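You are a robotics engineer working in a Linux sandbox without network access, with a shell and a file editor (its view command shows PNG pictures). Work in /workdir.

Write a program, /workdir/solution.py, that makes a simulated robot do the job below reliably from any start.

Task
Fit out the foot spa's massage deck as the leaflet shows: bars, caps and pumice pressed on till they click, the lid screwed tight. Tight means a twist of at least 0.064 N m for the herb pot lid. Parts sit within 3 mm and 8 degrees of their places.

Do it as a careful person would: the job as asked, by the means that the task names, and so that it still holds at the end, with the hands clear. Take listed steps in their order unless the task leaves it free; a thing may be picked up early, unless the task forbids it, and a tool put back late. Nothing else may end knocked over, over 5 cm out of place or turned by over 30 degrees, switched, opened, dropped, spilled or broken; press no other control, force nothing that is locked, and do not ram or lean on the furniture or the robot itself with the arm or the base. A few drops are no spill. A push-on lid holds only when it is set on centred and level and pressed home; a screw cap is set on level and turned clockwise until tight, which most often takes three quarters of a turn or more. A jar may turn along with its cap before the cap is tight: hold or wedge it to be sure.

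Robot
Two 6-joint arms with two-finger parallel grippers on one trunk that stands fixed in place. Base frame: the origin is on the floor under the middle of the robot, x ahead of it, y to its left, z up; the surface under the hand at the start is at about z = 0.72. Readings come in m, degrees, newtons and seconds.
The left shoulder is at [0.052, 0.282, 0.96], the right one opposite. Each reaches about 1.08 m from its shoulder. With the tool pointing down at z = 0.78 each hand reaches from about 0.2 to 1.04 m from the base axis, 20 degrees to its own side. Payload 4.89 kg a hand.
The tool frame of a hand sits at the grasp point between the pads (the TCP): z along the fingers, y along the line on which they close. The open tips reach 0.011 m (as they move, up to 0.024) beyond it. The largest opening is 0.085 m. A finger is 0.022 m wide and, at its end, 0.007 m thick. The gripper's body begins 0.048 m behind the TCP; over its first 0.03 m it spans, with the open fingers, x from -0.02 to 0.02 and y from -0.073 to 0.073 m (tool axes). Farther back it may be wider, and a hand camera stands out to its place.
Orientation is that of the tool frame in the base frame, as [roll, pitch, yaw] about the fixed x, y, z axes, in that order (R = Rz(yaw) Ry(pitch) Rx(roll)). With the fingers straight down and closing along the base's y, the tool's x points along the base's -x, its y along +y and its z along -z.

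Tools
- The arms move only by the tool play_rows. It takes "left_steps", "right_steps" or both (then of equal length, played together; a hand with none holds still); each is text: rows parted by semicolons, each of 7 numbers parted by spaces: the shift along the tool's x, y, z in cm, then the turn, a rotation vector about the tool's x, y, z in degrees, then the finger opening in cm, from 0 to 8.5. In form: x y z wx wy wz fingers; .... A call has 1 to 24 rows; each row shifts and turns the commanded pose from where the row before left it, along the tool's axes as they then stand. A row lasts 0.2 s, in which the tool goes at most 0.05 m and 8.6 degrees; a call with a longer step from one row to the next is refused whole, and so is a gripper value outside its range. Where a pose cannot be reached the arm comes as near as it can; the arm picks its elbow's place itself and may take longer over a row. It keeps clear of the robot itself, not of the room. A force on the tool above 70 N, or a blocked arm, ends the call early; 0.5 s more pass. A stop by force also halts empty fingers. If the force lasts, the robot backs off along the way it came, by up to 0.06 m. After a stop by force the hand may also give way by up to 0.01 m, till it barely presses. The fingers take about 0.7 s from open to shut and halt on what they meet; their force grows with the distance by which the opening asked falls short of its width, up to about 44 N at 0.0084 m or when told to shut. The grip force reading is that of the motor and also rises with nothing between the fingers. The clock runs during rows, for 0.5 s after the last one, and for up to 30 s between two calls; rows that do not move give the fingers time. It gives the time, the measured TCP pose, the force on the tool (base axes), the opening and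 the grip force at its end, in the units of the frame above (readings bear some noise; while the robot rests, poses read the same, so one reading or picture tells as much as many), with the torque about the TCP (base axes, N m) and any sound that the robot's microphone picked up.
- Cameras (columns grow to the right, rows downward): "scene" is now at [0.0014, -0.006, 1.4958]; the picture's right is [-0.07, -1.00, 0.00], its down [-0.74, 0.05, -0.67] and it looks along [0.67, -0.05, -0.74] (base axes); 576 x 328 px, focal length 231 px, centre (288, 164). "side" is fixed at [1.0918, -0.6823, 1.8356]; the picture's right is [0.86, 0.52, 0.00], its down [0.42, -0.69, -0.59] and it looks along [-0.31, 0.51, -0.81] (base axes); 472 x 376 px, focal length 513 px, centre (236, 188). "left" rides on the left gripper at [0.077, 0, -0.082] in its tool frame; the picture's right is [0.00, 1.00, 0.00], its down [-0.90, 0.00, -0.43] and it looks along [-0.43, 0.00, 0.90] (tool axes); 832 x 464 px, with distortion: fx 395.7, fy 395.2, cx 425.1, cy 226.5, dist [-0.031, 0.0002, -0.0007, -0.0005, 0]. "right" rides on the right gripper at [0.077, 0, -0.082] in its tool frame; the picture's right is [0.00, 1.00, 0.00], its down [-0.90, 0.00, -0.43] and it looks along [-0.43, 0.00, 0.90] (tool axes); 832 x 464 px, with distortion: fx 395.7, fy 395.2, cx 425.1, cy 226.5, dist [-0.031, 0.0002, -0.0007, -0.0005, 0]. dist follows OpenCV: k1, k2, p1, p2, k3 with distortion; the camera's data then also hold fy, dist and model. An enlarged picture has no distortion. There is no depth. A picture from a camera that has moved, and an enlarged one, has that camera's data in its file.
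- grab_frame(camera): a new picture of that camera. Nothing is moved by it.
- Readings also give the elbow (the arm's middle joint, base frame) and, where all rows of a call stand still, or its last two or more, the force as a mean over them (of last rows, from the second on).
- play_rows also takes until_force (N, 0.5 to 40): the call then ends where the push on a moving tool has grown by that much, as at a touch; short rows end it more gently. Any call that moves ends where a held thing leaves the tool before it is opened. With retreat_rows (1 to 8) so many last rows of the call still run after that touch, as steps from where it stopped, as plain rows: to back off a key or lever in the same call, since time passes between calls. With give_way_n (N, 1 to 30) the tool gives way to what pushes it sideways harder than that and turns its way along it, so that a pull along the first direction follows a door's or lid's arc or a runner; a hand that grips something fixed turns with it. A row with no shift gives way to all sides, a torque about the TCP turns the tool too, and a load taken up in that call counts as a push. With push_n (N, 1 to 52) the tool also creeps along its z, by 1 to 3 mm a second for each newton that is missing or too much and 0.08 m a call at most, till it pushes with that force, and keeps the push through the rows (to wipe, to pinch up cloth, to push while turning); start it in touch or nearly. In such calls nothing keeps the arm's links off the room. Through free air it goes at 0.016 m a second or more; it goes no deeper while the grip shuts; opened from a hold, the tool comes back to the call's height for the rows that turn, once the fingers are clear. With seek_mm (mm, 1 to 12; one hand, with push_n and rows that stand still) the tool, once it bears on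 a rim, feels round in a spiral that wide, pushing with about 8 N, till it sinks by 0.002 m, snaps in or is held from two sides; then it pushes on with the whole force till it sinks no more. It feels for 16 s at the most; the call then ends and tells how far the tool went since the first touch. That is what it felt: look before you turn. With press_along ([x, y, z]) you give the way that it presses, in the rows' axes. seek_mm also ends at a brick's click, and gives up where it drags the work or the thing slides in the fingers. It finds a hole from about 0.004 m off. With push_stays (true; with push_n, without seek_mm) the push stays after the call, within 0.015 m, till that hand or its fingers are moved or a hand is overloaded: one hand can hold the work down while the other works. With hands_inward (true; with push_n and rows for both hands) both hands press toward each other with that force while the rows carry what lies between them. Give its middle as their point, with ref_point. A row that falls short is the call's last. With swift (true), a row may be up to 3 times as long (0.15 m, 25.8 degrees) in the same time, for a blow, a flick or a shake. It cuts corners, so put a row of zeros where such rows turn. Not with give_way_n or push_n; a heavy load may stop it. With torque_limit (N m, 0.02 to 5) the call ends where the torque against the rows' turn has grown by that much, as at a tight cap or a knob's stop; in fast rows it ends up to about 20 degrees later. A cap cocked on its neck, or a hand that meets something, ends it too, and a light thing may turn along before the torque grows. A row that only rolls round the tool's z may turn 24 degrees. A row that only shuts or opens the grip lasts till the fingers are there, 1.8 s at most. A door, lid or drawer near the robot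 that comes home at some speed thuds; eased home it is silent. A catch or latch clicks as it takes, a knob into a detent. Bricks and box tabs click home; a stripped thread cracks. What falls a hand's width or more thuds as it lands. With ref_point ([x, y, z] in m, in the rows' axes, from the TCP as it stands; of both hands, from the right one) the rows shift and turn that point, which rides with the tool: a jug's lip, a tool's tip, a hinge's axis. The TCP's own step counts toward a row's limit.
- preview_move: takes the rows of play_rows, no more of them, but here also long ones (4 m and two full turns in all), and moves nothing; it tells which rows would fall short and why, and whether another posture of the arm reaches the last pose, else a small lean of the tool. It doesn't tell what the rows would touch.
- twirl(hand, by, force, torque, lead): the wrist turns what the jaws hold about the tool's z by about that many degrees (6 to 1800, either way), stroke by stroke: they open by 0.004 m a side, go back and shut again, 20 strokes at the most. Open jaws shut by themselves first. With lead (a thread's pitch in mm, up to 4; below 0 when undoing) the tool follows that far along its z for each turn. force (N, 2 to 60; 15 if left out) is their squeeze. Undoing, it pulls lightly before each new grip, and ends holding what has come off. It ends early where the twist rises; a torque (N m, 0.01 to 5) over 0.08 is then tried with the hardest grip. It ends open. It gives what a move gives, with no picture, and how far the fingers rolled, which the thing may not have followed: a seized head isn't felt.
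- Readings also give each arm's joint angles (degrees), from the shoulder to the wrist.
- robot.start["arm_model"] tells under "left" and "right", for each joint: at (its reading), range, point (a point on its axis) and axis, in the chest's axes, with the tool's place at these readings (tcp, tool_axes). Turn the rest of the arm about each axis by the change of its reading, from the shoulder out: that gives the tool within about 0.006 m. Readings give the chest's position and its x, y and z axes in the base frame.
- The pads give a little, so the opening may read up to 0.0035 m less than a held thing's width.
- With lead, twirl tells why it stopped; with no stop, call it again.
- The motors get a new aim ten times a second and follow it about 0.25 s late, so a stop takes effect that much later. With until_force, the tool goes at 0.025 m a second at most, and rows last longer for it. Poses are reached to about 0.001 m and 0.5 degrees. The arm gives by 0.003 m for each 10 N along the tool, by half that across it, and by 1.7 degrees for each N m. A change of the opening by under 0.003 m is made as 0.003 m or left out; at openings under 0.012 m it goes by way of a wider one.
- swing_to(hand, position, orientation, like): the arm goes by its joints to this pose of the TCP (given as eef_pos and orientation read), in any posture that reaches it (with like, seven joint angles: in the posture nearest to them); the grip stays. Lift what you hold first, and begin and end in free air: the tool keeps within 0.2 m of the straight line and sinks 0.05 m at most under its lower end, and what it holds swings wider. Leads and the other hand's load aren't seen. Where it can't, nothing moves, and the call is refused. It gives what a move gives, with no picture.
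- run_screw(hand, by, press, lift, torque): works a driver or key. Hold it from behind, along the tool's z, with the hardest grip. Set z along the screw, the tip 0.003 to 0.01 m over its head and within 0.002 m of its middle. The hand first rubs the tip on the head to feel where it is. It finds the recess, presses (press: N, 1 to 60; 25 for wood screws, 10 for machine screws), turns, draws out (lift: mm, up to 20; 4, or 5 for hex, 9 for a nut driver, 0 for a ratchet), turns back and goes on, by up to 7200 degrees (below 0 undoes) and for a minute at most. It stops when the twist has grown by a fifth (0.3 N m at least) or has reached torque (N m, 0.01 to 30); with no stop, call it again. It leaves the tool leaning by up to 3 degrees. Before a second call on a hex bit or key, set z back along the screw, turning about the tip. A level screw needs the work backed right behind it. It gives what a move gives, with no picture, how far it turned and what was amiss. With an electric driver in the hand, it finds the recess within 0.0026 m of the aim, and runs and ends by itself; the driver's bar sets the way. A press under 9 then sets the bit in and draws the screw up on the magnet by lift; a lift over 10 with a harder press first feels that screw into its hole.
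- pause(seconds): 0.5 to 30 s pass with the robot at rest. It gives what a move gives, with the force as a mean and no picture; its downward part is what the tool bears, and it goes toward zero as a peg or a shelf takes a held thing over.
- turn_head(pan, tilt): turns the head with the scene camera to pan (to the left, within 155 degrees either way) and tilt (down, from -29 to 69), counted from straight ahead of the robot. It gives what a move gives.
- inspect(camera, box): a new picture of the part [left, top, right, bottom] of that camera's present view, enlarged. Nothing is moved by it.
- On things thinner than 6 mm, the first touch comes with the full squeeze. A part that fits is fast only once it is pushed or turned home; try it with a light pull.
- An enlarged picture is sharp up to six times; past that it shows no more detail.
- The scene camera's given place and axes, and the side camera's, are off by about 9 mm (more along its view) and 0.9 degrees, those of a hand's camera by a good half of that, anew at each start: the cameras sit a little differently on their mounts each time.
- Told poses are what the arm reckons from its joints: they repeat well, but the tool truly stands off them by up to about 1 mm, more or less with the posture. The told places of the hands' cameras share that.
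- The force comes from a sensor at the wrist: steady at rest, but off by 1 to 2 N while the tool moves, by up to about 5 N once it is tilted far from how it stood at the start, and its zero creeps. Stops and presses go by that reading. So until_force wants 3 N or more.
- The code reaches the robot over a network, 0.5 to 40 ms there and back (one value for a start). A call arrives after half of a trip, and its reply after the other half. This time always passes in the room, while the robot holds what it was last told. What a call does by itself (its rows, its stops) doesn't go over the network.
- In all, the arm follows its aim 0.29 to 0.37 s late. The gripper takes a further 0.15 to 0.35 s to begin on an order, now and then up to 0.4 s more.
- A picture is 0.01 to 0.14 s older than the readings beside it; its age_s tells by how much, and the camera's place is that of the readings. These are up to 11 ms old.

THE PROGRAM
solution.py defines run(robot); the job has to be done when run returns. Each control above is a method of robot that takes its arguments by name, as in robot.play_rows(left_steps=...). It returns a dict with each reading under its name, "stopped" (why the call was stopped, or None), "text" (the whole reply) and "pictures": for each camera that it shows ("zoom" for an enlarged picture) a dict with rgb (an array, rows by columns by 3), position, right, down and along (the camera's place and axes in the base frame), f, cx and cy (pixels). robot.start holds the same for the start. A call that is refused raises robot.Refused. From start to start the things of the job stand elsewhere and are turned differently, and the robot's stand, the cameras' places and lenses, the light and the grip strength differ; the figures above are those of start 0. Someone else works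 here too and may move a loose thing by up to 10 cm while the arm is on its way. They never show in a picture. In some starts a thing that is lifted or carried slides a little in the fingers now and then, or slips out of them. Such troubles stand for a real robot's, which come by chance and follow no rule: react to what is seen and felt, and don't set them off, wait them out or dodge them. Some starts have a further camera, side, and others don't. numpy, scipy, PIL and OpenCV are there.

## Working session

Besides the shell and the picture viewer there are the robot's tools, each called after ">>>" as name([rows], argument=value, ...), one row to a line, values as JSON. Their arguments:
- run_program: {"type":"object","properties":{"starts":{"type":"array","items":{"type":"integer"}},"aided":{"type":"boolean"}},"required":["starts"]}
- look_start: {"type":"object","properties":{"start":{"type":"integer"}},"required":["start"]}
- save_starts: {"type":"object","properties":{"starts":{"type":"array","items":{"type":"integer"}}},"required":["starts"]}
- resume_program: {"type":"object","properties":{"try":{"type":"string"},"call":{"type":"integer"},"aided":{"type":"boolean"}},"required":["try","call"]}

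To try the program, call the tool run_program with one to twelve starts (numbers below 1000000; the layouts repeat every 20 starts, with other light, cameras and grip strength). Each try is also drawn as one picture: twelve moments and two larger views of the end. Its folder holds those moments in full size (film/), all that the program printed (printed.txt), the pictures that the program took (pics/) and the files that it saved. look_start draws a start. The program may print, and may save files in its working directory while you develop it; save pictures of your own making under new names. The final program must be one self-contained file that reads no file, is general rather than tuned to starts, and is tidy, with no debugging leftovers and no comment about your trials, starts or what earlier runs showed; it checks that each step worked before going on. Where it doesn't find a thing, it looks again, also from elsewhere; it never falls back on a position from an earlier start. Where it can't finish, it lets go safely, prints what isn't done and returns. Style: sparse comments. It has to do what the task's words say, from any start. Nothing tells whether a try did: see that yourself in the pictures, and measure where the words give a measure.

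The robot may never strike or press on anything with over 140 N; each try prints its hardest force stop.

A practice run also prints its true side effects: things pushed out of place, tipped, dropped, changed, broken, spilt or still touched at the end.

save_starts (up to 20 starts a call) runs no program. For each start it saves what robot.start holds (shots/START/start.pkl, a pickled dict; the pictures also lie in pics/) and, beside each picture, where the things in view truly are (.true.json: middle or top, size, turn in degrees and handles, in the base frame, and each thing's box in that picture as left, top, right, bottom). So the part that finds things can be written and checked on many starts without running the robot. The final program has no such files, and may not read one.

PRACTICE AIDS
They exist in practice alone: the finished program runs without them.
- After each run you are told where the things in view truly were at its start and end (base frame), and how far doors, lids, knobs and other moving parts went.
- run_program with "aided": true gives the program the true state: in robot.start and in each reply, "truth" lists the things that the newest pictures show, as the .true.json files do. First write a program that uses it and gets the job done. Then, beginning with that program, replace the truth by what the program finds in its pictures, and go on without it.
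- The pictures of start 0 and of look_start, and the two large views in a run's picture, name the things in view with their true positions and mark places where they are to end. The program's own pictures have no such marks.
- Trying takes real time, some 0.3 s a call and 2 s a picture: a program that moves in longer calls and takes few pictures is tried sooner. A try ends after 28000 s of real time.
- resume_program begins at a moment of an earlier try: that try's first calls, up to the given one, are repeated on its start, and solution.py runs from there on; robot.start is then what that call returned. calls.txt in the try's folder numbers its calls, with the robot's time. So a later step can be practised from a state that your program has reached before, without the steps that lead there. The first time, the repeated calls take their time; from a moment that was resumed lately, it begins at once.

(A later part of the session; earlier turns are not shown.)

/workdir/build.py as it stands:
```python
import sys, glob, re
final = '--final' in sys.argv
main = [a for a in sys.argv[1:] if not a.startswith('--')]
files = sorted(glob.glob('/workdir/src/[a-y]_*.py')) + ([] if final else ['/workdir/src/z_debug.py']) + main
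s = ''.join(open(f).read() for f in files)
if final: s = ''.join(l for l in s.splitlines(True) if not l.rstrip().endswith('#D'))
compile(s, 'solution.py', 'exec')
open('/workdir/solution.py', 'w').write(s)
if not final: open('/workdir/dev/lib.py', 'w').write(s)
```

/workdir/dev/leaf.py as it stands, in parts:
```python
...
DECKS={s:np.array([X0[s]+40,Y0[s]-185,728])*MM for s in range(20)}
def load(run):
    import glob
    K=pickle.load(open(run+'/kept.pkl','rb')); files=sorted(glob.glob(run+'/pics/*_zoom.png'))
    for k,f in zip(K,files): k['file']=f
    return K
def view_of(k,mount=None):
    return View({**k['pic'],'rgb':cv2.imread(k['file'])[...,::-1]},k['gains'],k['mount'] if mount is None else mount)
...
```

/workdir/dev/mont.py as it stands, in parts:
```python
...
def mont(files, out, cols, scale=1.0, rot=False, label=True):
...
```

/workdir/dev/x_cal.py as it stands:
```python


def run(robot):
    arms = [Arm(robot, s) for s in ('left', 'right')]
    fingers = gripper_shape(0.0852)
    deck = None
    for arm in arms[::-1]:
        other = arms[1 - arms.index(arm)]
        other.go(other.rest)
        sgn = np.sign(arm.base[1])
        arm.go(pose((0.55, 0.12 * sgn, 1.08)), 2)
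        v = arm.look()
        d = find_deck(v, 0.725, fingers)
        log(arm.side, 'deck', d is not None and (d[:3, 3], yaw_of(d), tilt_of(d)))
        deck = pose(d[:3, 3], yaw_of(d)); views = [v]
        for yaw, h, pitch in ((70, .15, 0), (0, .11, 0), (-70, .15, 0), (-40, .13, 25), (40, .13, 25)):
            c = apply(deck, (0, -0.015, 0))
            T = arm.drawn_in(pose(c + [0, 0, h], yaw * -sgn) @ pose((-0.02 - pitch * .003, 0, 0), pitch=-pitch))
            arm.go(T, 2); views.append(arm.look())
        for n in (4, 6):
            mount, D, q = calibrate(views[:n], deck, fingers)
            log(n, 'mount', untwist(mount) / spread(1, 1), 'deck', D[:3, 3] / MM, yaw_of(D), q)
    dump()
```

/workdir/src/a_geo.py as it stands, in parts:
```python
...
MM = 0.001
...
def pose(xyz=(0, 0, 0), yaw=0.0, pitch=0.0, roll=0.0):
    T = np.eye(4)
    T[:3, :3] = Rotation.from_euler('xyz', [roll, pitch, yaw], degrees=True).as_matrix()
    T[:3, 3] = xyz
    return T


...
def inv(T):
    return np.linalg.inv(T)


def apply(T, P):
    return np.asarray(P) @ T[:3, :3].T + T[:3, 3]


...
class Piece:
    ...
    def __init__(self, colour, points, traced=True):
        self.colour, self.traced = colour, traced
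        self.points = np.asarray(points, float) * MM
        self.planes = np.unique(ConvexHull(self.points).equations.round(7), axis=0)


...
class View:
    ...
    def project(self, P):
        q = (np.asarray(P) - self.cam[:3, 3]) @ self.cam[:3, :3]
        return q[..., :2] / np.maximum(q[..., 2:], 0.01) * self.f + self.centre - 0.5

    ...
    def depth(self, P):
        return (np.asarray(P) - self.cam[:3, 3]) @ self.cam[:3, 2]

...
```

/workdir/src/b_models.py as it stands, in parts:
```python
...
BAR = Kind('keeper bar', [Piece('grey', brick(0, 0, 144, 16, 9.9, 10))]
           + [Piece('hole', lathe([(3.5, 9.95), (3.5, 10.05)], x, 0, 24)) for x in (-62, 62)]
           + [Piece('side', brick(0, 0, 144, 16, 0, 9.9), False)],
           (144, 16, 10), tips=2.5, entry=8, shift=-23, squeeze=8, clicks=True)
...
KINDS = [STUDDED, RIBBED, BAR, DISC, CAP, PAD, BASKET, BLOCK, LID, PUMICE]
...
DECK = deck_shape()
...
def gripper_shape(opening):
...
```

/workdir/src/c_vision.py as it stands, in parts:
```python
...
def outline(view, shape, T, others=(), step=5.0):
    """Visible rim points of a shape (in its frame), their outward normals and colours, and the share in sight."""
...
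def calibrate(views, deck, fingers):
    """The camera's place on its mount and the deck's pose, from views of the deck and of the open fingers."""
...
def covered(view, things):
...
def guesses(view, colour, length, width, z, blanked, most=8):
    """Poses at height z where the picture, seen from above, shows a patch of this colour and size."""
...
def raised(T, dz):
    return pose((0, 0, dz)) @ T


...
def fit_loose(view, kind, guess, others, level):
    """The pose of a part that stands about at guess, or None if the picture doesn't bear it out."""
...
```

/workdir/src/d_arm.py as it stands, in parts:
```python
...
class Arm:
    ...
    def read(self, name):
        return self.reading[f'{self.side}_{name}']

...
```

View /workdir/pics/m1.png

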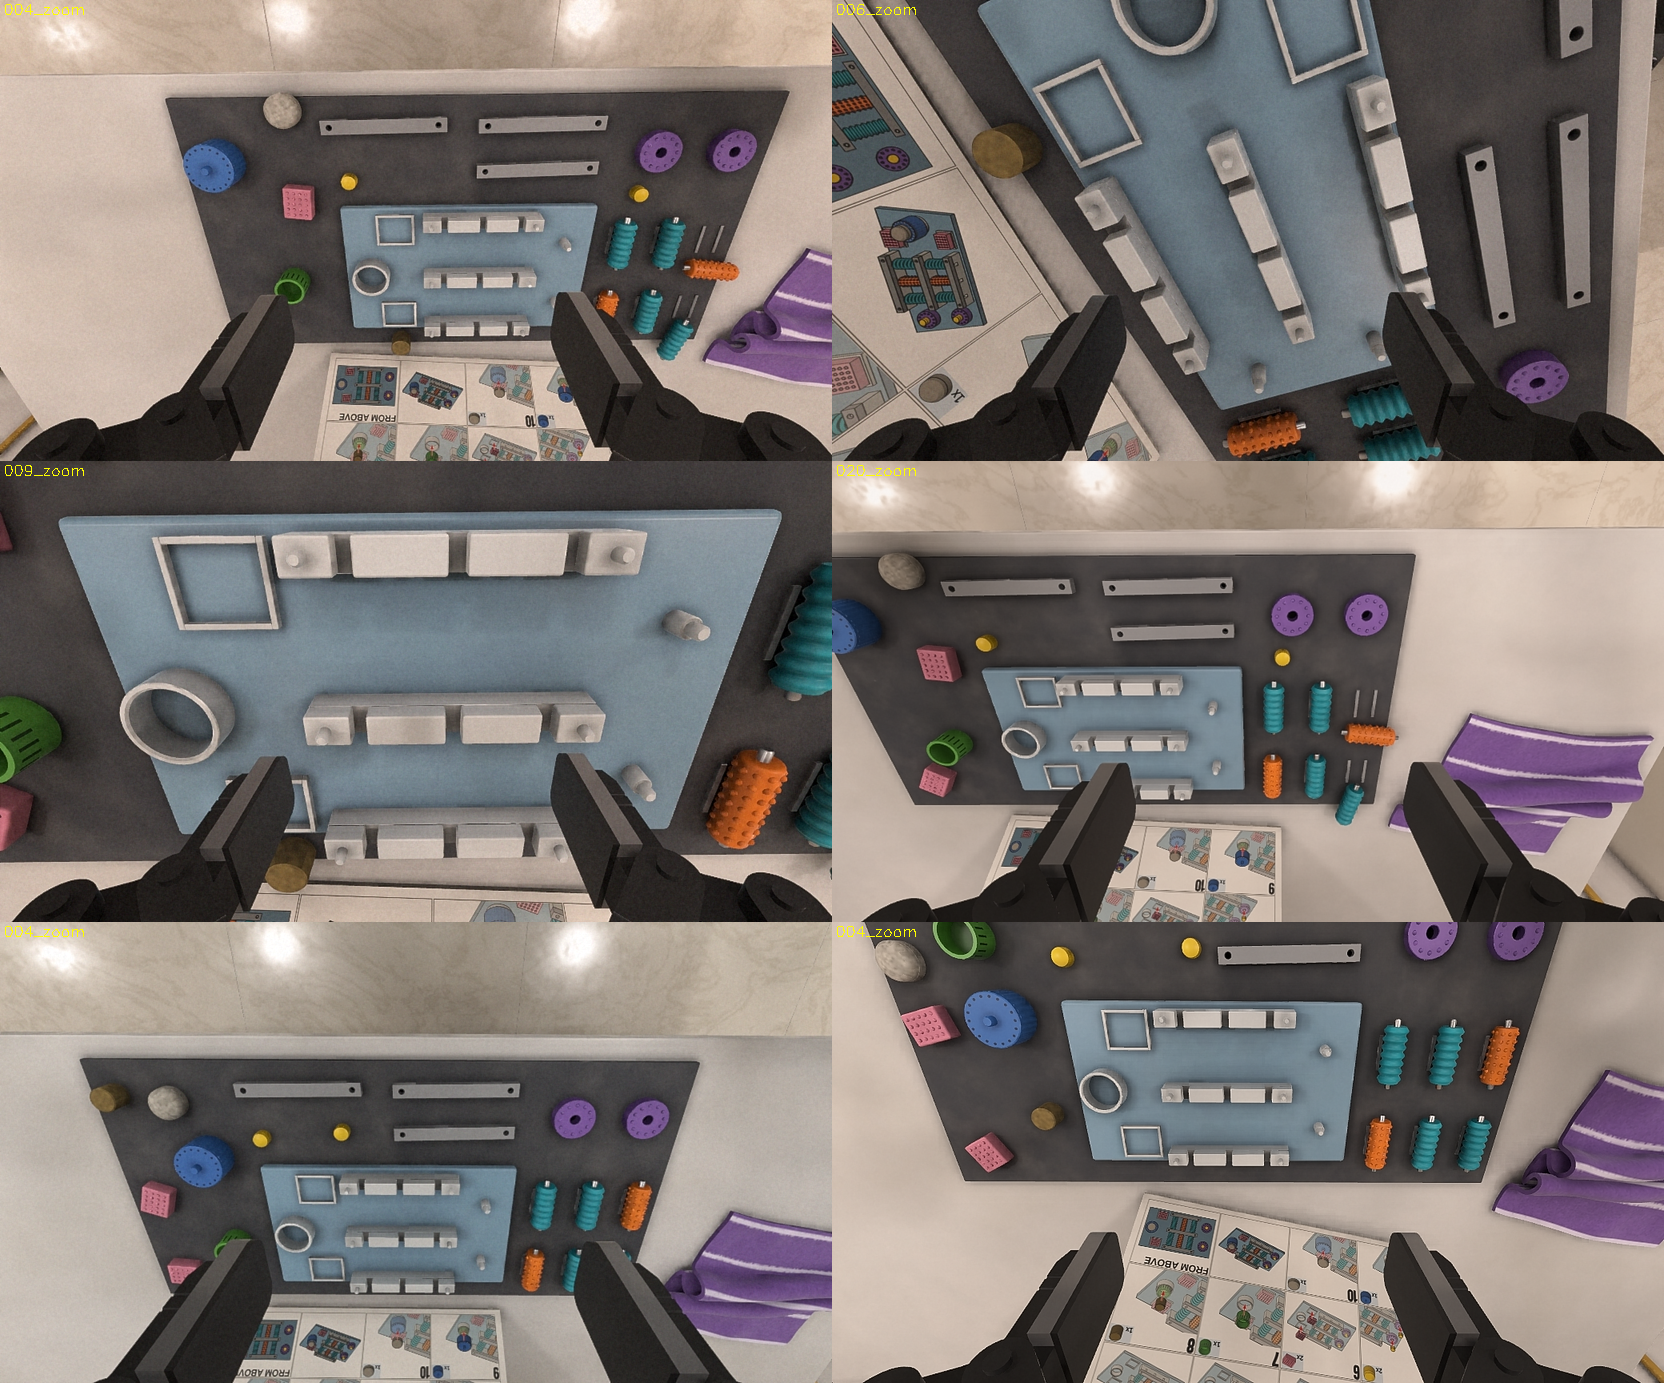

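```bash
cd /workdir && cat > src/e_scene.py <<'E'


# ---------------------------------------------------------------- what stands where

class Part:
    def __init__(self, kind, T):
        self.kind, self.pose = kind, T


class Scene:
    def __init__(self):
        self.deck, self.loose, self.fitted = None, [], []

    @property
    def level(self):
        return self.deck[2, 3]

    def things(self, but=None):
        return ([(DECK, self.deck)] + [(kind.shape, self.deck @ seat) for kind, seat in self.fitted]
                + [(part.kind.shape, part.pose) for part in self.loose if part is not but])

    def top(self):
        return max(apply(T, piece.points)[:, 2].max() for shape, T in self.things() for piece in shape)

    def before_leaflet(self, points):
        """How far the points keep from the space behind the mat in which the leaflet leans."""
        x, y, z = apply(inv(self.deck), points).T
        return np.maximum(0.15 + 0.57 * z - x, np.abs(y) - 0.32).min()

    def room(self, points, but=None, enough=0.012):
        """The least gap between the points and the things about them."""
        gap = min(enough, self.before_leaflet(points) + 0.01)
        for shape, T in self.things(but):
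            local = apply(inv(T), points)
            for piece in shape:
                near = local[((local > piece.low - enough) & (local < piece.high + enough)).all(1)]
                if len(near):
                    gap = min(gap, (near @ piece.planes[:, :3].T + piece.planes[:, 3]).max(1).min())
        return gap

    def notice(self, view, fingers, kinds):
        """Brings the loose parts up to date with a picture and adds those of the given kinds that are new."""
        hand = [(fingers, view.hand)]
        for part in list(self.loose):
            others = self.things(part) + hand
            if view.depth(part.pose[:3, 3]) < 0.55 and outline(view, part.kind.shape, part.pose, others)[3] > 0.75:
                part.pose = fit_loose(view, part.kind, part.pose, others, self.level)
                if part.pose is None:
                    self.loose.remove(part)
        for kind in kinds:
            known = self.things() + hand
            blanked = covered(view, known if kind.colour == 'grey' else known[1:])
            rise = kind.height * (1 if kind is BAR else 0.6)
            for guess in guesses(view, kind.colour, kind.length, kind.width, self.level + rise, blanked):
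                if self.before_leaflet(guess[None, :3, 3] - [0, 0, rise]) > -0.03:
                    T = fit_loose(view, kind, raised(guess, -rise), self.things() + hand, self.level)
                    if T is not None and self.room(apply(T, [[0, 0, kind.height / 2]])) > 0.003:
                        self.loose.append(Part(kind, T))
E
python3 - <<'E'
s=open('/workdir/src/a_geo.py').read()
s=s.replace("""        self.planes = np.unique(""","""        self.low, self.high = self.points.min(0), self.points.max(0)
        self.planes = np.unique(""")
open('/workdir/src/a_geo.py','w').write(s)
E
cat > dev/t_scan.py <<'E'
import sys,time; sys.path.insert(0,'dev')
from leaf import *
def draw(v):
    im=np.uint8(np.clip(v.rgb,0,255))[...,::-1].copy()
    for P,g in v.marks:
        for u,k in zip(v.project(P),g): cv2.circle(im,(int(round(u[0])),int(round(u[1]))),0,(0,255,0) if k else (0,0,255),1)
    return im
out=[]
for s in (0,5,11,12):
    K=load(f'runs/007_start{s}'); f=gripper_shape(.0852)
    sc=Scene()
    for o in (0,6):
        vs=[view_of(k) for k in K[o:o+4]]; m,D,q=calibrate(vs,pose(DECKS[s]),f); sc.deck=D
        for i,v in enumerate(vs):
            t=time.time(); sc.notice(v,f,KINDS); print(s,o,i,len(sc.loose),'%.1fs'%(time.time()-t),[n for n in v.notes if n[1]<.8])
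            if i==0: out.append(draw(v))
    tr={}
    for fn in __import__('glob').glob(f'shots/{s}/pics/*.true.json'):
        for t in json.load(open(fn))['things']: tr[tuple(t['centre'])]=t
    for p in sc.loose:
        c=p.pose[:3,3]; t=min(tr.values(),key=lambda t:np.hypot(*(c[:2]-t['centre'][:2])))
        e=(c-[*t['centre'][:2],t['foot_top_z'][0]])/MM
        if np.abs(e).max()>2.5: print('   ',p.kind.name,(c/MM).round(),t['name'],e.round(1))
mont(out,'pics/m1.png',2)
E
python3 build.py dev/x_cal.py && python3 dev/t_scan.py
```

```text
0 0 0 17 1.4s [('studded roller', np.float64(0.26), np.float64(0.71), 0.0, [793.1, 130.4, 728.1]), ('ribbed roller', np.float64(0.76), np.float64(1.0), 0.0, [813.6, 194.5, 728.0]), ('keeper bar', np.float64(0.13), np.float64(0.84), np.float64(0.0), [538.4, -271.4, 728.1]), ('heel disc', np.float64(0.27), np.float64(0.85), 0.0, [839.4, 444.5, 728.1]), ('heel disc', np.float64(0.32), np.float64(1.0), 0.0, [767.7, 401.1, 728.2]), ('heel disc', np.float64(0.29), np.float64(1.0), 0.0, [897.9, 337.7, 728.2]), ('heel disc', np.float64(0.09), np.float64(1.0), 0.0, [932.7, 461.8, 728.1]), ('heel disc', np.float64(0.3), np.float64(1.0), 0.0, [852.1, 364.3, 728.2]), ('heel disc', np.float64(0.14), np.float64(1.0), 0.0, [902.8, 459.1, 728.2]), ('pumice', np.float64(0.44), np.float64(1.0), 0.0, [896.4, -192.8, 728.0]), ('pumice', np.float64(0.32), np.float64(1.0), 0.0, [536.7, -382.8, 728.1]), ('pumice', np.float64(0.44), np.float64(0.62), 0.0, [883.7, 210.4, 728.1])]
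0 0 1 18 0.7s [('keeper bar', np.float64(0.14), np.float64(0.64), np.float64(0.0), [921.5, 53.2, 728.2]), ('keeper bar', np.float64(0.22), np.float64(1.0), np.float64(0.04), [922.3, -176.1, 728.3]), ('keeper bar', np.float64(0.22), np.float64(0.77), np.float64(0.18), [902.7, 58.7, 728.1]), ('pumice', np.float64(0.26), np.float64(0.6), 0.0, [896.5, 22.7, 728.2]), ('pumice', np.float64(0.07), np.float64(0.65), 0.0, [527.0, -86.2, 728.1]), ('pumice', np.float64(0.24), np.float64(1.0), 0.0, [896.8, -201.0, 727.9])]
0 0 2 18 0.6s [('studded roller', np.float64(0.77), np.float64(0.94), 0.0, [814.6, 134.3, 727.8]), ('keeper bar', np.float64(0.26), np.float64(0.48), 0.0, [878.2, 193.3, 728.1]), ('keeper bar', np.float64(0.41), np.float64(1.0), np.float64(0.0), [889.7, -53.2, 728.1]), ('pumice', np.float64(0.55), np.float64(0.34), 0.0, [895.9, -174.8, 726.9]), ('pumice', np.float64(0.2), np.float64(0.67), 0.0, [864.5, 180.4, 728.4]), ('pumice', np.float64(0.24), np.float64(0.61), 0.0, [895.3, -336.6, 728.4]), ('pumice', np.float64(0.22), np.float64(0.4), 0.0, [887.3, 214.3, 728.3])]
0 0 3 18 0.5s [('pumice', np.float64(0.67), np.float64(1.0), 0.0, [533.5, -277.9, 728.0]), ('keeper bar', np.float64(0.29), np.float64(0.54), 0.0, [905.7, -220.1, 728.2]), ('pumice', np.float64(0.3), np.float64(0.53), 0.0, [895.9, -191.9, 728.1]), ('pumice', np.float64(0.31), np.float64(0.92), 0.0, [895.8, -208.2, 727.8])]
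0 6 0 19 1.5s [('keeper bar', np.float64(0.38), np.float64(1.0), np.float64(0.0), [566.4, 277.2, 730.1]), ('keeper bar', np.float64(0.27), np.float64(0.49), 0.0, [920.8, -235.5, 730.3]), ('keeper bar', np.float64(0.4), np.float64(1.0), np.float64(0.0), [526.8, 37.1, 730.1]), ('keeper bar', np.float64(0.73), np.float64(1.0), np.float64(0.0), [919.8, 78.9, 730.2]), ('keeper bar', np.float64(0.59), np.float64(1.0), np.float64(0.0), [744.8, 479.2, 730.1]), ('keeper bar', np.float64(0.24), np.float64(1.0), np.float64(0.0), [978.0, 679.7, 730.1]), ('heel disc', np.float64(0.28), np.float64(1.0), 0.0, [764.2, 407.4, 730.2]), ('heel disc', np.float64(0.41), np.float64(0.65), 0.0, [942.8, 551.1, 730.1]), ('heel disc', np.float64(0.38), np.float64(1.0), 0.0, [796.7, 616.7, 730.0]), ('heel disc', np.float64(0.32), np.float64(1.0), 0.0, [846.5, 462.6, 730.1]), ('heel disc', np.float64(0.3), np.float64(0.66), 0.0, [916.3, 506.0, 729.3]), ('heel disc', np.float64(0.14), np.float64(1.0), 0.0, [872.2, 613.2, 730.0]), ('heel disc', np.float64(0.21), np.float64(1.0), 0.0, [790.6, 524.8, 730.1]), ('heel disc', np.float64(0.25), np.float64(1.0), 0.0, [795.9, 576.2, 730.1]), ('pumice', np.float64(0.3), np.float64(1.0), 0.0, [537.4, 266.1, 730.1]), ('pumice', np.float64(0.41), np.float64(0.59), 0.0, [896.5, -212.7, 730.2]), ('pumice', np.float64(0.0), np.float64(1.0), 0.0, [972.6, 676.9, 730.1]), ('pumice', np.float64(0.24), np.float64(0.81), 0.0, [615.6, 267.1, 730.0]), ('pumice', np.float64(0.23), np.float64(1.0), 0.0, [553.3, 266.3, 730.0])]
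0 6 1 19 0.5s [('pumice', np.float64(0.67), np.float64(1.0), 0.0, [533.3, -279.6, 728.0]), ('keeper bar', np.float64(0.28), np.float64(0.63), np.float64(0.0), [906.5, -204.7, 730.2]), ('keeper bar', np.float64(0.13), np.float64(0.68), np.float64(0.07), [886.2, -141.1, 730.2]), ('pumice', np.float64(0.23), np.float64(0.61), 0.0, [911.1, -180.2, 730.0]), ('pumice', np.float64(0.33), np.float64(0.9), 0.0, [900.7, -211.7, 725.2])]
0 6 2 19 0.4s [('keeper bar', np.float64(0.41), np.float64(1.0), np.float64(0.0), [892.0, -42.0, 730.0]), ('pumice', np.float64(0.48), np.float64(0.37), 0.0, [896.6, 199.4, 730.3]), ('pumice', np.float64(0.35), np.float64(0.37), 0.0, [897.1, -294.6, 730.4]), ('pumice', np.float64(0.06), np.float64(0.28), 0.0, [917.8, -165.0, 730.1])]
0 6 3 19 0.8s [('keeper bar', np.float64(0.62), np.float64(0.63), np.float64(0.0), [539.1, 14.0, 729.9]), ('keeper bar', np.float64(0.43), np.float64(0.89), np.float64(0.0), [539.3, 123.5, 730.2]), ('keeper bar', np.float64(0.13), np.float64(0.86), np.float64(0.0), [873.0, 83.2, 730.0]), ('keeper bar', np.float64(0.17), np.float64(0.89), np.float64(0.19), [904.1, -175.1, 730.1]), ('keeper bar', np.float64(0.26), np.float64(0.76), np.float64(0.31), [905.0, 69.5, 730.1]), ('keeper bar', np.float64(0.15), np.float64(0.49), np.float64(0.0), [929.8, 63.1, 730.1]), ('pumice', np.float64(0.26), np.float64(0.6), 0.0, [897.1, 42.3, 730.2]), ('pumice', np.float64(0.21), np.float64(1.0), 0.0, [897.0, -214.8, 729.8]), ('pumice', np.float64(0.38), np.float64(0.94), 0.0, [898.1, -187.5, 729.8])]
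    disc cap [ 618. -213.  728.] toe pad [-25.1  62.1   0.1]
    lid [ 593. -363.  728.] toe pad [-49.5 -88.3  -0.2]
    pumice [ 533. -280.  728.] toe pad [-109.7   -4.6    0. ]
    studded roller [806. 116. 745.] studded roller [ -9.2 -19.5  17.1]
5 0 0 19 1.4s [('ribbed roller', np.float64(0.77), np.float64(0.71), 0.0, [765.4, 95.4, 728.8]), ('keeper bar', np.float64(0.68), np.float64(1.0), np.float64(0.0), [887.7, -229.7, 728.9]), ('keeper bar', np.float64(0.69), np.float64(1.0), np.float64(0.0), [879.4, -127.0, 728.9]), ('heel disc', np.float64(0.35), np.float64(1.0), 0.0, [894.7, 446.5, 728.8]), ('heel disc', np.float64(0.35), np.float64(0.85), 0.0, [802.8, 420.3, 728.8]), ('heel disc', np.float64(0.35), np.float64(1.0), 0.0, [713.4, 306.1, 728.9]), ('heel disc', np.float64(0.17), np.float64(0.81), 0.0, [740.1, 392.7, 728.9]), ('heel disc', np.float64(0.25), np.float64(1.0), 0.0, [848.3, 240.5, 728.8]), ('heel disc', np.float64(0.18), np.float64(1.0), 0.0, [790.9, 347.9, 728.8]), ('pumice', np.float64(0.24), np.float64(0.57), 0.0, [844.7, -433.9, 728.9]), ('pumice', np.float64(0.41), np.float64(0.76), 0.0, [488.0, -477.9, 728.8])]
5 0 1 19 0.8s [('keeper bar', np.float64(0.46), np.float64(0.82), np.float64(0.0), [813.1, -268.9, 728.9]), ('keeper bar', np.float64(0.13), np.float64(0.9), np.float64(0.0), [480.1, -131.8, 728.8]), ('keeper bar', np.float64(0.42), np.float64(1.0), np.float64(0.0), [871.4, -234.3, 728.8]), ('keeper bar', np.float64(0.12), np.float64(0.89), np.float64(0.0), [821.8, -13.9, 728.7]), ('keeper bar', np.float64(0.5), np.float64(0.76), np.float64(0.0), [488.4, -1.1, 728.8]), ('keeper bar', np.float64(0.22), np.float64(0.76), np.float64(0.17), [865.0, -33.1, 728.8]), ('pumice', np.float64(0.26), np.float64(0.6), 0.0, [847.1, -57.1, 728.0]), ('pumice',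 np.float64(0.3), np.float64(0.47), 0.0, [800.6, -308.9, 728.8]), ('pumice', np.float64(0.25), np.float64(0.55), 0.0, [800.7, -238.4, 728.7]), ('pumice', np.float64(0.24), np.float64(0.62), 0.0, [800.7, -270.5, 728.7]), ('pumice', np.float64(0.14), np.float64(0.83), 0.0, [484.2, -183.8, 728.7])]
5 0 2 19 0.5s [('keeper bar', np.float64(0.44), np.float64(0.97), np.float64(0.0), [863.9, -229.2, 728.8]), ('keeper bar', np.float64(0.42), np.float64(1.0), np.float64(0.0), [855.0, -118.9, 728.7]), ('keeper bar', np.float64(0.55), np.float64(0.33), 0.0, [823.1, -422.7, 728.8]), ('pumice', np.float64(0.3), np.float64(0.5), 0.0, [844.7, -449.8, 729.1]), ('pumice', np.float64(0.36), np.float64(0.56), 0.0, [801.3, 92.1, 722.5]), ('pumice', np.float64(0.42), np.float64(0.3), 0.0, [844.9, -420.3, 729.2])]
5 0 3 19 0.6s [('keeper bar', np.float64(0.63), np.float64(0.63), np.float64(0.0), [487.7, -264.3, 728.7]), ('keeper bar', np.float64(0.62), np.float64(0.45), np.float64(0.0), [487.8, -155.7, 728.8]), ('keeper bar', np.float64(0.41), np.float64(0.89), np.float64(0.0), [812.5, -291.3, 728.9]), ('keeper bar', np.float64(0.6), np.float64(0.74), np.float64(0.0), [789.7, -59.9, 759.5]), ('keeper bar', np.float64(0.14), np.float64(0.7), np.float64(0.19), [861.3, -275.9, 728.7]), ('keeper bar', np.float64(0.42), np.float64(1.0), np.float64(0.0), [859.8, -87.7, 728.7]), ('pumice', np.float64(0.12), np.float64(0.64), 0.0, [826.3, -243.0, 728.7]), ('pumice', np.float64(0.31), np.float64(0.48), 0.0, [800.8, -18.3, 728.7]), ('pumice', np.float64(0.27), np.float64(0.65), 0.0, [800.5, -288.6, 728.6])]
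5 6 0 19 1.0s [('keeper bar', np.float64(0.37), np.float64(1.0), np.float64(0.0), [981.4, 669.7, 729.0]), ('keeper bar', np.float64(0.25), np.float64(1.0), np.float64(0.0), [911.9, 594.6, 729.0]), ('keeper bar', np.float64(0.38), np.float64(1.0), np.float64(0.0), [623.8, 196.8, 729.0]), ('heel disc', np.float64(0.39), np.float64(0.8), 0.0, [893.3, 455.1, 729.0]), ('heel disc', np.float64(0.28), np.float64(1.0), 0.0, [717.4, 309.4, 729.1]), ('heel disc', np.float64(0.41), np.float64(1.0), 0.0, [746.1, 519.9, 729.0]), ('heel disc', np.float64(0.27), np.float64(0.87), 0.0, [774.2, 297.1, 729.0]), ('heel disc', np.float64(0.32), np.float64(1.0), 0.0, [795.6, 365.6, 729.0]), ('heel disc', np.float64(0.26), np.float64(1.0), 0.0, [846.3, 246.1, 729.0]), ('heel disc', np.float64(0.16), np.float64(1.0), 0.0, [818.0, 508.1, 728.9]), ('heel disc', np.float64(0.24), np.float64(1.0), 0.0, [801.4, 418.6, 729.0]), ('pumice', np.float64(0.18), np.float64(1.0), 0.0, [651.2, 579.6, 729.0]), ('pumice', np.float64(0.19), np.float64(1.0), 0.0, [895.8, 596.2, 729.2]), ('pumice', np.float64(0.4), np.float64(0.5), 0.0, [809.8, -80.3, 717.9])]
5 6 1 19 0.4s [('pumice', np.float64(0.25), np.float64(0.63), 0.0, [848.3, -274.0, 729.2])]
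5 6 2 19 0.3s [('keeper bar', np.float64(0.44), np.float64(0.95), np.float64(0.0), [867.6, -241.4, 729.0])]
5 6 3 19 0.5s [('keeper bar', np.float64(0.77), np.float64(0.46), np.float64(0.0), [474.1, -200.3, 730.2]), ('keeper bar', np.float64(0.18), np.float64(0.84), np.float64(0.06), [853.9, -63.0, 729.0]), ('pumice', np.float64(0.26), np.float64(0.63), 0.0, [847.7, -86.6, 729.2]), ('pumice', np.float64(0.13), np.float64(0.76), 0.0, [485.0, -186.9, 729.0]), ('pumice', np.float64(0.09), np.float64(0.62), 0.0, [473.8, -145.4, 729.0])]
    disc cap [ 556. -280.  729.] disc cap [-14.5 -53.2   0.8]
    lid [ 607. -394.  729.] herb basket [-78.   -8.5   0.6]
    pumice [ 655. -474.  729.] herb basket [-30.5 -88.9   0.7]
11 0 0 15 1.2s [('keeper bar', np.float64(0.64), np.float64(0.98), np.float64(0.0), [925.2, -163.9, 728.7]), ('keeper bar', np.float64(0.39), np.float64(1.0), np.float64(0.0), [557.6, -101.9, 728.9]), ('heel disc', np.float64(0.26), np.float64(1.0), 0.0, [813.9, 306.1, 729.0]), ('heel disc', np.float64(0.29), np.float64(1.0), 0.0, [993.4, 447.5, 728.8]), ('heel disc', np.float64(0.29), np.float64(0.85), 0.0, [840.8, 427.0, 728.8]), ('heel disc', np.float64(0.19), np.float64(1.0), 0.0, [906.6, 454.5, 728.9]), ('heel disc', np.float64(0.31), np.float64(0.81), 0.0, [899.0, 269.8, 728.9]), ('heel disc', np.float64(0.17), np.float64(0.88), 0.0, [952.2, 319.6, 729.0]), ('pumice', np.float64(0.35), np.float64(0.71), 0.0, [946.6, -337.0, 728.7]), ('pumice', np.float64(0.27), np.float64(1.0), 0.0, [585.8, 162.4, 728.9])]
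11 0 1 15 0.5s [('keeper bar', np.float64(0.16), np.float64(0.86), np.float64(0.0), [945.7, -76.9, 728.8]), ('keeper bar', np.float64(0.18), np.float64(0.96), np.float64(0.0), [936.9, -148.1, 728.9]), ('pumice', np.float64(0.24), np.float64(0.61), 0.0, [946.4, -88.5, 729.0]), ('pumice', np.float64(0.05), np.float64(0.64), 0.0, [576.0, -187.9, 728.9]), ('pumice', np.float64(0.08), np.float64(0.76), 0.0, [575.3, -149.7, 728.8])]
11 0 2 16 0.4s [('ribbed roller', np.float64(0.36), np.float64(0.47), 0.0, [870.4, 80.9, 728.8]), ('pumice', np.float64(0.43), np.float64(0.37), 0.0, [946.7, -378.5, 727.4]), ('pumice', np.float64(0.17), np.float64(0.35), 0.0, [927.5, 45.0, 728.9]), ('pumice', np.float64(0.33), np.float64(0.65), 0.0, [974.6, -162.9, 728.9]), ('pumice', np.float64(0.34), np.float64(0.57), 0.0, [917.4, -262.0, 728.8])]
11 0 3 16 0.5s [('keeper bar', np.float64(0.44), np.float64(0.79), np.float64(0.0), [587.5, -402.4, 729.0]), ('keeper bar', np.float64(0.18), np.float64(0.8), np.float64(0.0), [963.7, -275.1, 728.8]), ('keeper bar', np.float64(0.58), np.float64(0.69), np.float64(0.0), [587.4, -291.0, 728.9]), ('keeper bar', np.float64(0.16), np.float64(0.93), np.float64(0.0), [936.2, -204.1, 728.9]), ('keeper bar', np.float64(0.13), np.float64(0.92), np.float64(0.0), [945.8, -280.3, 728.9]), ('pumice', np.float64(0.2), np.float64(0.66), 0.0, [946.0, -250.8, 728.9]), ('pumice', np.float64(0.31), np.float64(0.49), 0.0, [584.7, -454.7, 729.2]), ('pumice', np.float64(0.17), np.float64(0.75), 0.0, [600.3, -397.9, 728.7])]
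11 6 0 20 1.3s [('ribbed roller', np.float64(0.78), np.float64(1.0), 0.0, [865.2, 94.3, 729.4]), ('keeper bar', np.float64(0.39), np.float64(1.0), np.float64(0.0), [557.8, 116.1, 729.4]), ('keeper bar', np.float64(0.16), np.float64(1.0), np.float64(0.0), [663.5, 577.7, 729.3]), ('keeper bar', np.float64(0.53), np.float64(0.85), np.float64(0.2), [797.1, 357.7, 729.5]), ('heel disc', np.float64(0.68), np.float64(0.69), 0.0, [813.4, 307.6, 732.8]), ('heel disc', np.float64(0.32), np.float64(0.65), 0.0, [913.8, 509.1, 729.4]), ('heel disc', np.float64(0.38), np.float64(1.0), 0.0, [849.0, 520.3, 729.4]), ('heel disc', np.float64(0.36), np.float64(1.0), 0.0, [844.2, 446.4, 729.4]), ('heel disc', np.float64(0.31), np.float64(0.85), 0.0, [879.4, 299.1, 729.5]), ('heel disc', np.float64(0.16), np.float64(0.78), 0.0, [968.8, 335.4, 729.3]), ('heel disc', np.float64(0.22), np.float64(1.0), 0.0, [946.5, 244.4, 729.3]), ('heel disc', np.float64(0.22), np.float64(1.0), 0.0, [953.7, 293.3, 729.4]), ('pumice', np.float64(0.24), np.float64(1.0), 0.0, [708.0, 581.4, 736.7]), ('pumice', np.float64(0.23), np.float64(0.73), 0.0, [617.7, 583.7, 729.3]), ('pumice', np.float64(0.32), np.float64(1.0), 0.0, [964.0, -355.7, 729.3]), ('pumice', np.float64(0.22), np.float64(1.0), 0.0, [547.4, 130.0, 729.4]), ('pumice', np.float64(0.22), np.float64(1.0), 0.0, [547.6, 92.8, 729.4])]
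11 6 1 20 0.4s [('keeper bar', np.float64(0.2), np.float64(0.46), np.float64(0.15), [951.0, -258.5, 729.3]), ('pumice', np.float64(0.31), np.float64(0.57), 0.0, [930.0, -246.1, 725.4]), ('pumice', np.float64(0.31), np.float64(0.59), 0.0, [974.5, -272.8, 729.2])]
11 6 2 20 0.3s [('pumice', np.float64(0.2), np.float64(0.86), 0.0, [929.0, -423.7, 730.6]), ('pumice', np.float64(0.37), np.float64(0.59), 0.0, [918.4, -33.2, 729.2])]
11 6 3 20 0.5s [('keeper bar', np.float64(0.78), np.float64(0.71), np.float64(0.0), [584.0, -135.3, 749.7]), ('pumice', np.float64(0.21), np.float64(0.57), 0.0, [945.9, 18.8, 729.5]), ('pumice', np.float64(0.1), np.float64(0.96), 0.0, [575.1, -159.4, 729.4])]
    disc cap [ 663. -319.  729.] keeper bar [ 61.5 -53.8   0.7]
    lid [ 689. -389.  729.] toe pad [-61.5  78.6   0.6]
    pumice [ 618. -417.  729.] pressed herb block [ 6.9 61.9  0.6]
    heel disc [813. 308. 733.] ribbed roller [-51.6 152.6   4.8]
12 0 0 17 1.1s [('keeper bar', np.float64(0.43), np.float64(1.0), np.float64(0.0), [717.2, 59.0, 728.6]), ('heel disc', np.float64(0.25), np.float64(1.0), 0.0, [752.4, 240.1, 728.6]), ('heel disc', np.float64(0.33), np.float64(1.0), 0.0, [618.0, 306.0, 728.7]), ('heel disc', np.float64(0.17), np.float64(0.75), 0.0, [802.4, 439.7, 728.7]), ('heel disc', np.float64(0.14), np.float64(0.77), 0.0, [643.5, 358.1, 728.6]), ('heel disc', np.float64(0.17), np.float64(0.82), 0.0, [700.9, 384.6, 728.5]), ('heel disc', np.float64(0.29), np.float64(1.0), 0.0, [706.6, 267.6, 728.7]), ('pumice', np.float64(0.76), np.float64(1.0), 0.0, [462.3, -480.3, 728.4]), ('pumice', np.float64(0.48), np.float64(0.88), 0.0, [706.2, 67.9, 728.5])]
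12 0 1 18 0.7s [('keeper bar', np.float64(0.78), np.float64(1.0), np.float64(0.0), [373.8, -126.8, 729.9]), ('keeper bar', np.float64(0.44), np.float64(0.84), np.float64(0.0), [390.0, 4.3, 728.6]), ('keeper bar', np.float64(0.6), np.float64(0.62), np.float64(0.0), [402.5, -186.1, 728.3]), ('pumice', np.float64(0.19), np.float64(0.6), 0.0, [748.2, -79.5, 728.7]), ('pumice', np.float64(0.17), np.float64(0.84), 0.0, [415.1, -210.7, 728.6]), ('pumice', np.float64(0.18), np.float64(0.7), 0.0, [385.9, -137.5, 728.5]), ('pumice', np.float64(0.3), np.float64(0.47), 0.0, [701.0, -326.8, 728.5]), ('pumice', np.float64(0.19), np.float64(0.97), 0.0, [385.7, -170.7, 728.6])]
12 0 2 18 0.4s [('keeper bar', np.float64(0.41), np.float64(0.91), np.float64(0.0), [762.6, -109.7, 728.6]), ('keeper bar', np.float64(0.66), np.float64(0.7), np.float64(0.0), [757.6, -254.1, 728.6]), ('keeper bar', np.float64(0.19), np.float64(0.4), np.float64(0.0), [757.9, -272.8, 728.6]), ('pumice', np.float64(0.28), np.float64(0.5), 0.0, [757.9, -279.8, 728.5]), ('pumice', np.float64(0.5), np.float64(0.43), 0.0, [709.7, -252.0, 728.2])]
12 0 3 19 0.5s [('keeper bar', np.float64(0.41), np.float64(1.0), np.float64(0.0), [771.6, -96.7, 728.6]), ('keeper bar', np.float64(0.09), np.float64(0.88), np.float64(0.0), [724.4, -235.3, 728.6]), ('pumice', np.float64(0.18), np.float64(0.67), 0.0, [746.0, -267.8, 728.7])]
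12 6 0 19 1.1s [('keeper bar', np.float64(0.39), np.float64(1.0), np.float64(0.0), [917.0, 665.4, 728.8]), ('keeper bar', np.float64(0.09), np.float64(1.0), np.float64(0.0), [852.3, 586.3, 728.8]), ('keeper bar', np.float64(0.39), np.float64(1.0), np.float64(0.0), [542.5, 197.1, 728.9]), ('keeper bar', np.float64(0.57), np.float64(1.0), np.float64(0.0), [598.8, 389.3, 728.8]), ('keeper bar', np.float64(0.17), np.float64(0.89), np.float64(0.0), [779.5, -100.9, 728.9]), ('heel disc', np.float64(0.29), np.float64(1.0), 0.0, [795.0, 455.3, 728.9]), ('heel disc', np.float64(0.29), np.float64(1.0), 0.0, [620.4, 309.5, 728.9]), ('heel disc', np.float64(0.37), np.float64(1.0), 0.0, [645.9, 520.0, 728.8]), ('heel disc', np.float64(0.26), np.float64(1.0), 0.0, [747.0, 246.8, 728.8]), ('heel disc', np.float64(0.16), np.float64(0.97), 0.0, [787.3, 407.1, 729.1]), ('heel disc', np.float64(0.19), np.float64(1.0), 0.0, [711.3, 509.6, 728.8]), ('heel disc', np.float64(0.12), np.float64(1.0), 0.0, [700.7, 446.1, 728.8]), ('heel disc', np.float64(0.22), np.float64(1.0), 0.0, [640.1, 442.1, 740.6]), ('herb block', np.float64(0.33), np.float64(0.89), 0.0, [1005.1, -444.1, 728.7]), ('pumice', np.float64(0.28), np.float64(1.0), 0.0, [847.3, 597.9, 728.9]), ('pumice', np.float64(0.0), np.float64(1.0), 0.0, [952.7, 702.2, 728.8])]
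12 6 1 19 0.4s [('keeper bar', np.float64(0.39), np.float64(1.0), np.float64(0.0), [770.0, -92.8, 728.8]), ('pumice', np.float64(0.16), np.float64(0.62), 0.0, [746.5, -259.6, 729.0])]
12 6 2 19 0.4s [('keeper bar', np.float64(0.41), np.float64(0.93), np.float64(0.0), [764.1, -94.1, 728.9]), ('keeper bar', np.float64(0.43), np.float64(0.94), np.float64(0.0), [737.3, -204.3, 728.8]), ('keeper bar', np.float64(0.15), np.float64(0.45), np.float64(0.3), [735.5, 112.5, 728.8]), ('pumice', np.float64(0.26), np.float64(0.69), 0.0, [708.7, 91.4, 726.0]), ('pumice', np.float64(0.38), np.float64(0.38), 0.0, [745.3, -416.3, 729.2]), ('pumice', np.float64(0.34), np.float64(0.64), 0.0, [774.8, -218.1, 728.9]), ('pumice', np.float64(0.12), np.float64(0.41), 0.0, [710.6, -268.6, 728.6])]
12 6 3 19 0.6s [('keeper bar', np.float64(0.62), np.float64(0.9), np.float64(0.0), [372.5, -143.3, 729.9]), ('pumice', np.float64(0.23), np.float64(0.58), 0.0, [746.3, -67.9, 729.0]), ('pumice', np.float64(0.19), np.float64(0.66), 0.0, [378.8, -137.7, 722.6]), ('pumice', np.float64(0.08), np.float64(0.77), 0.0, [382.3, -183.6, 728.8]), ('pumice', np.float64(0.23), np.float64(1.0), 0.0, [771.7, -242.6, 728.6])]
    disc cap [ 450. -183.  729.] keeper bar [48.3 81.7  1.4]
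    lid [ 517. -388.  728.] herb basket [75.3 13.6  0.1]
    pumice [ 462. -480.  728.] toe pad [-64.7  -8.3   0.4]
```

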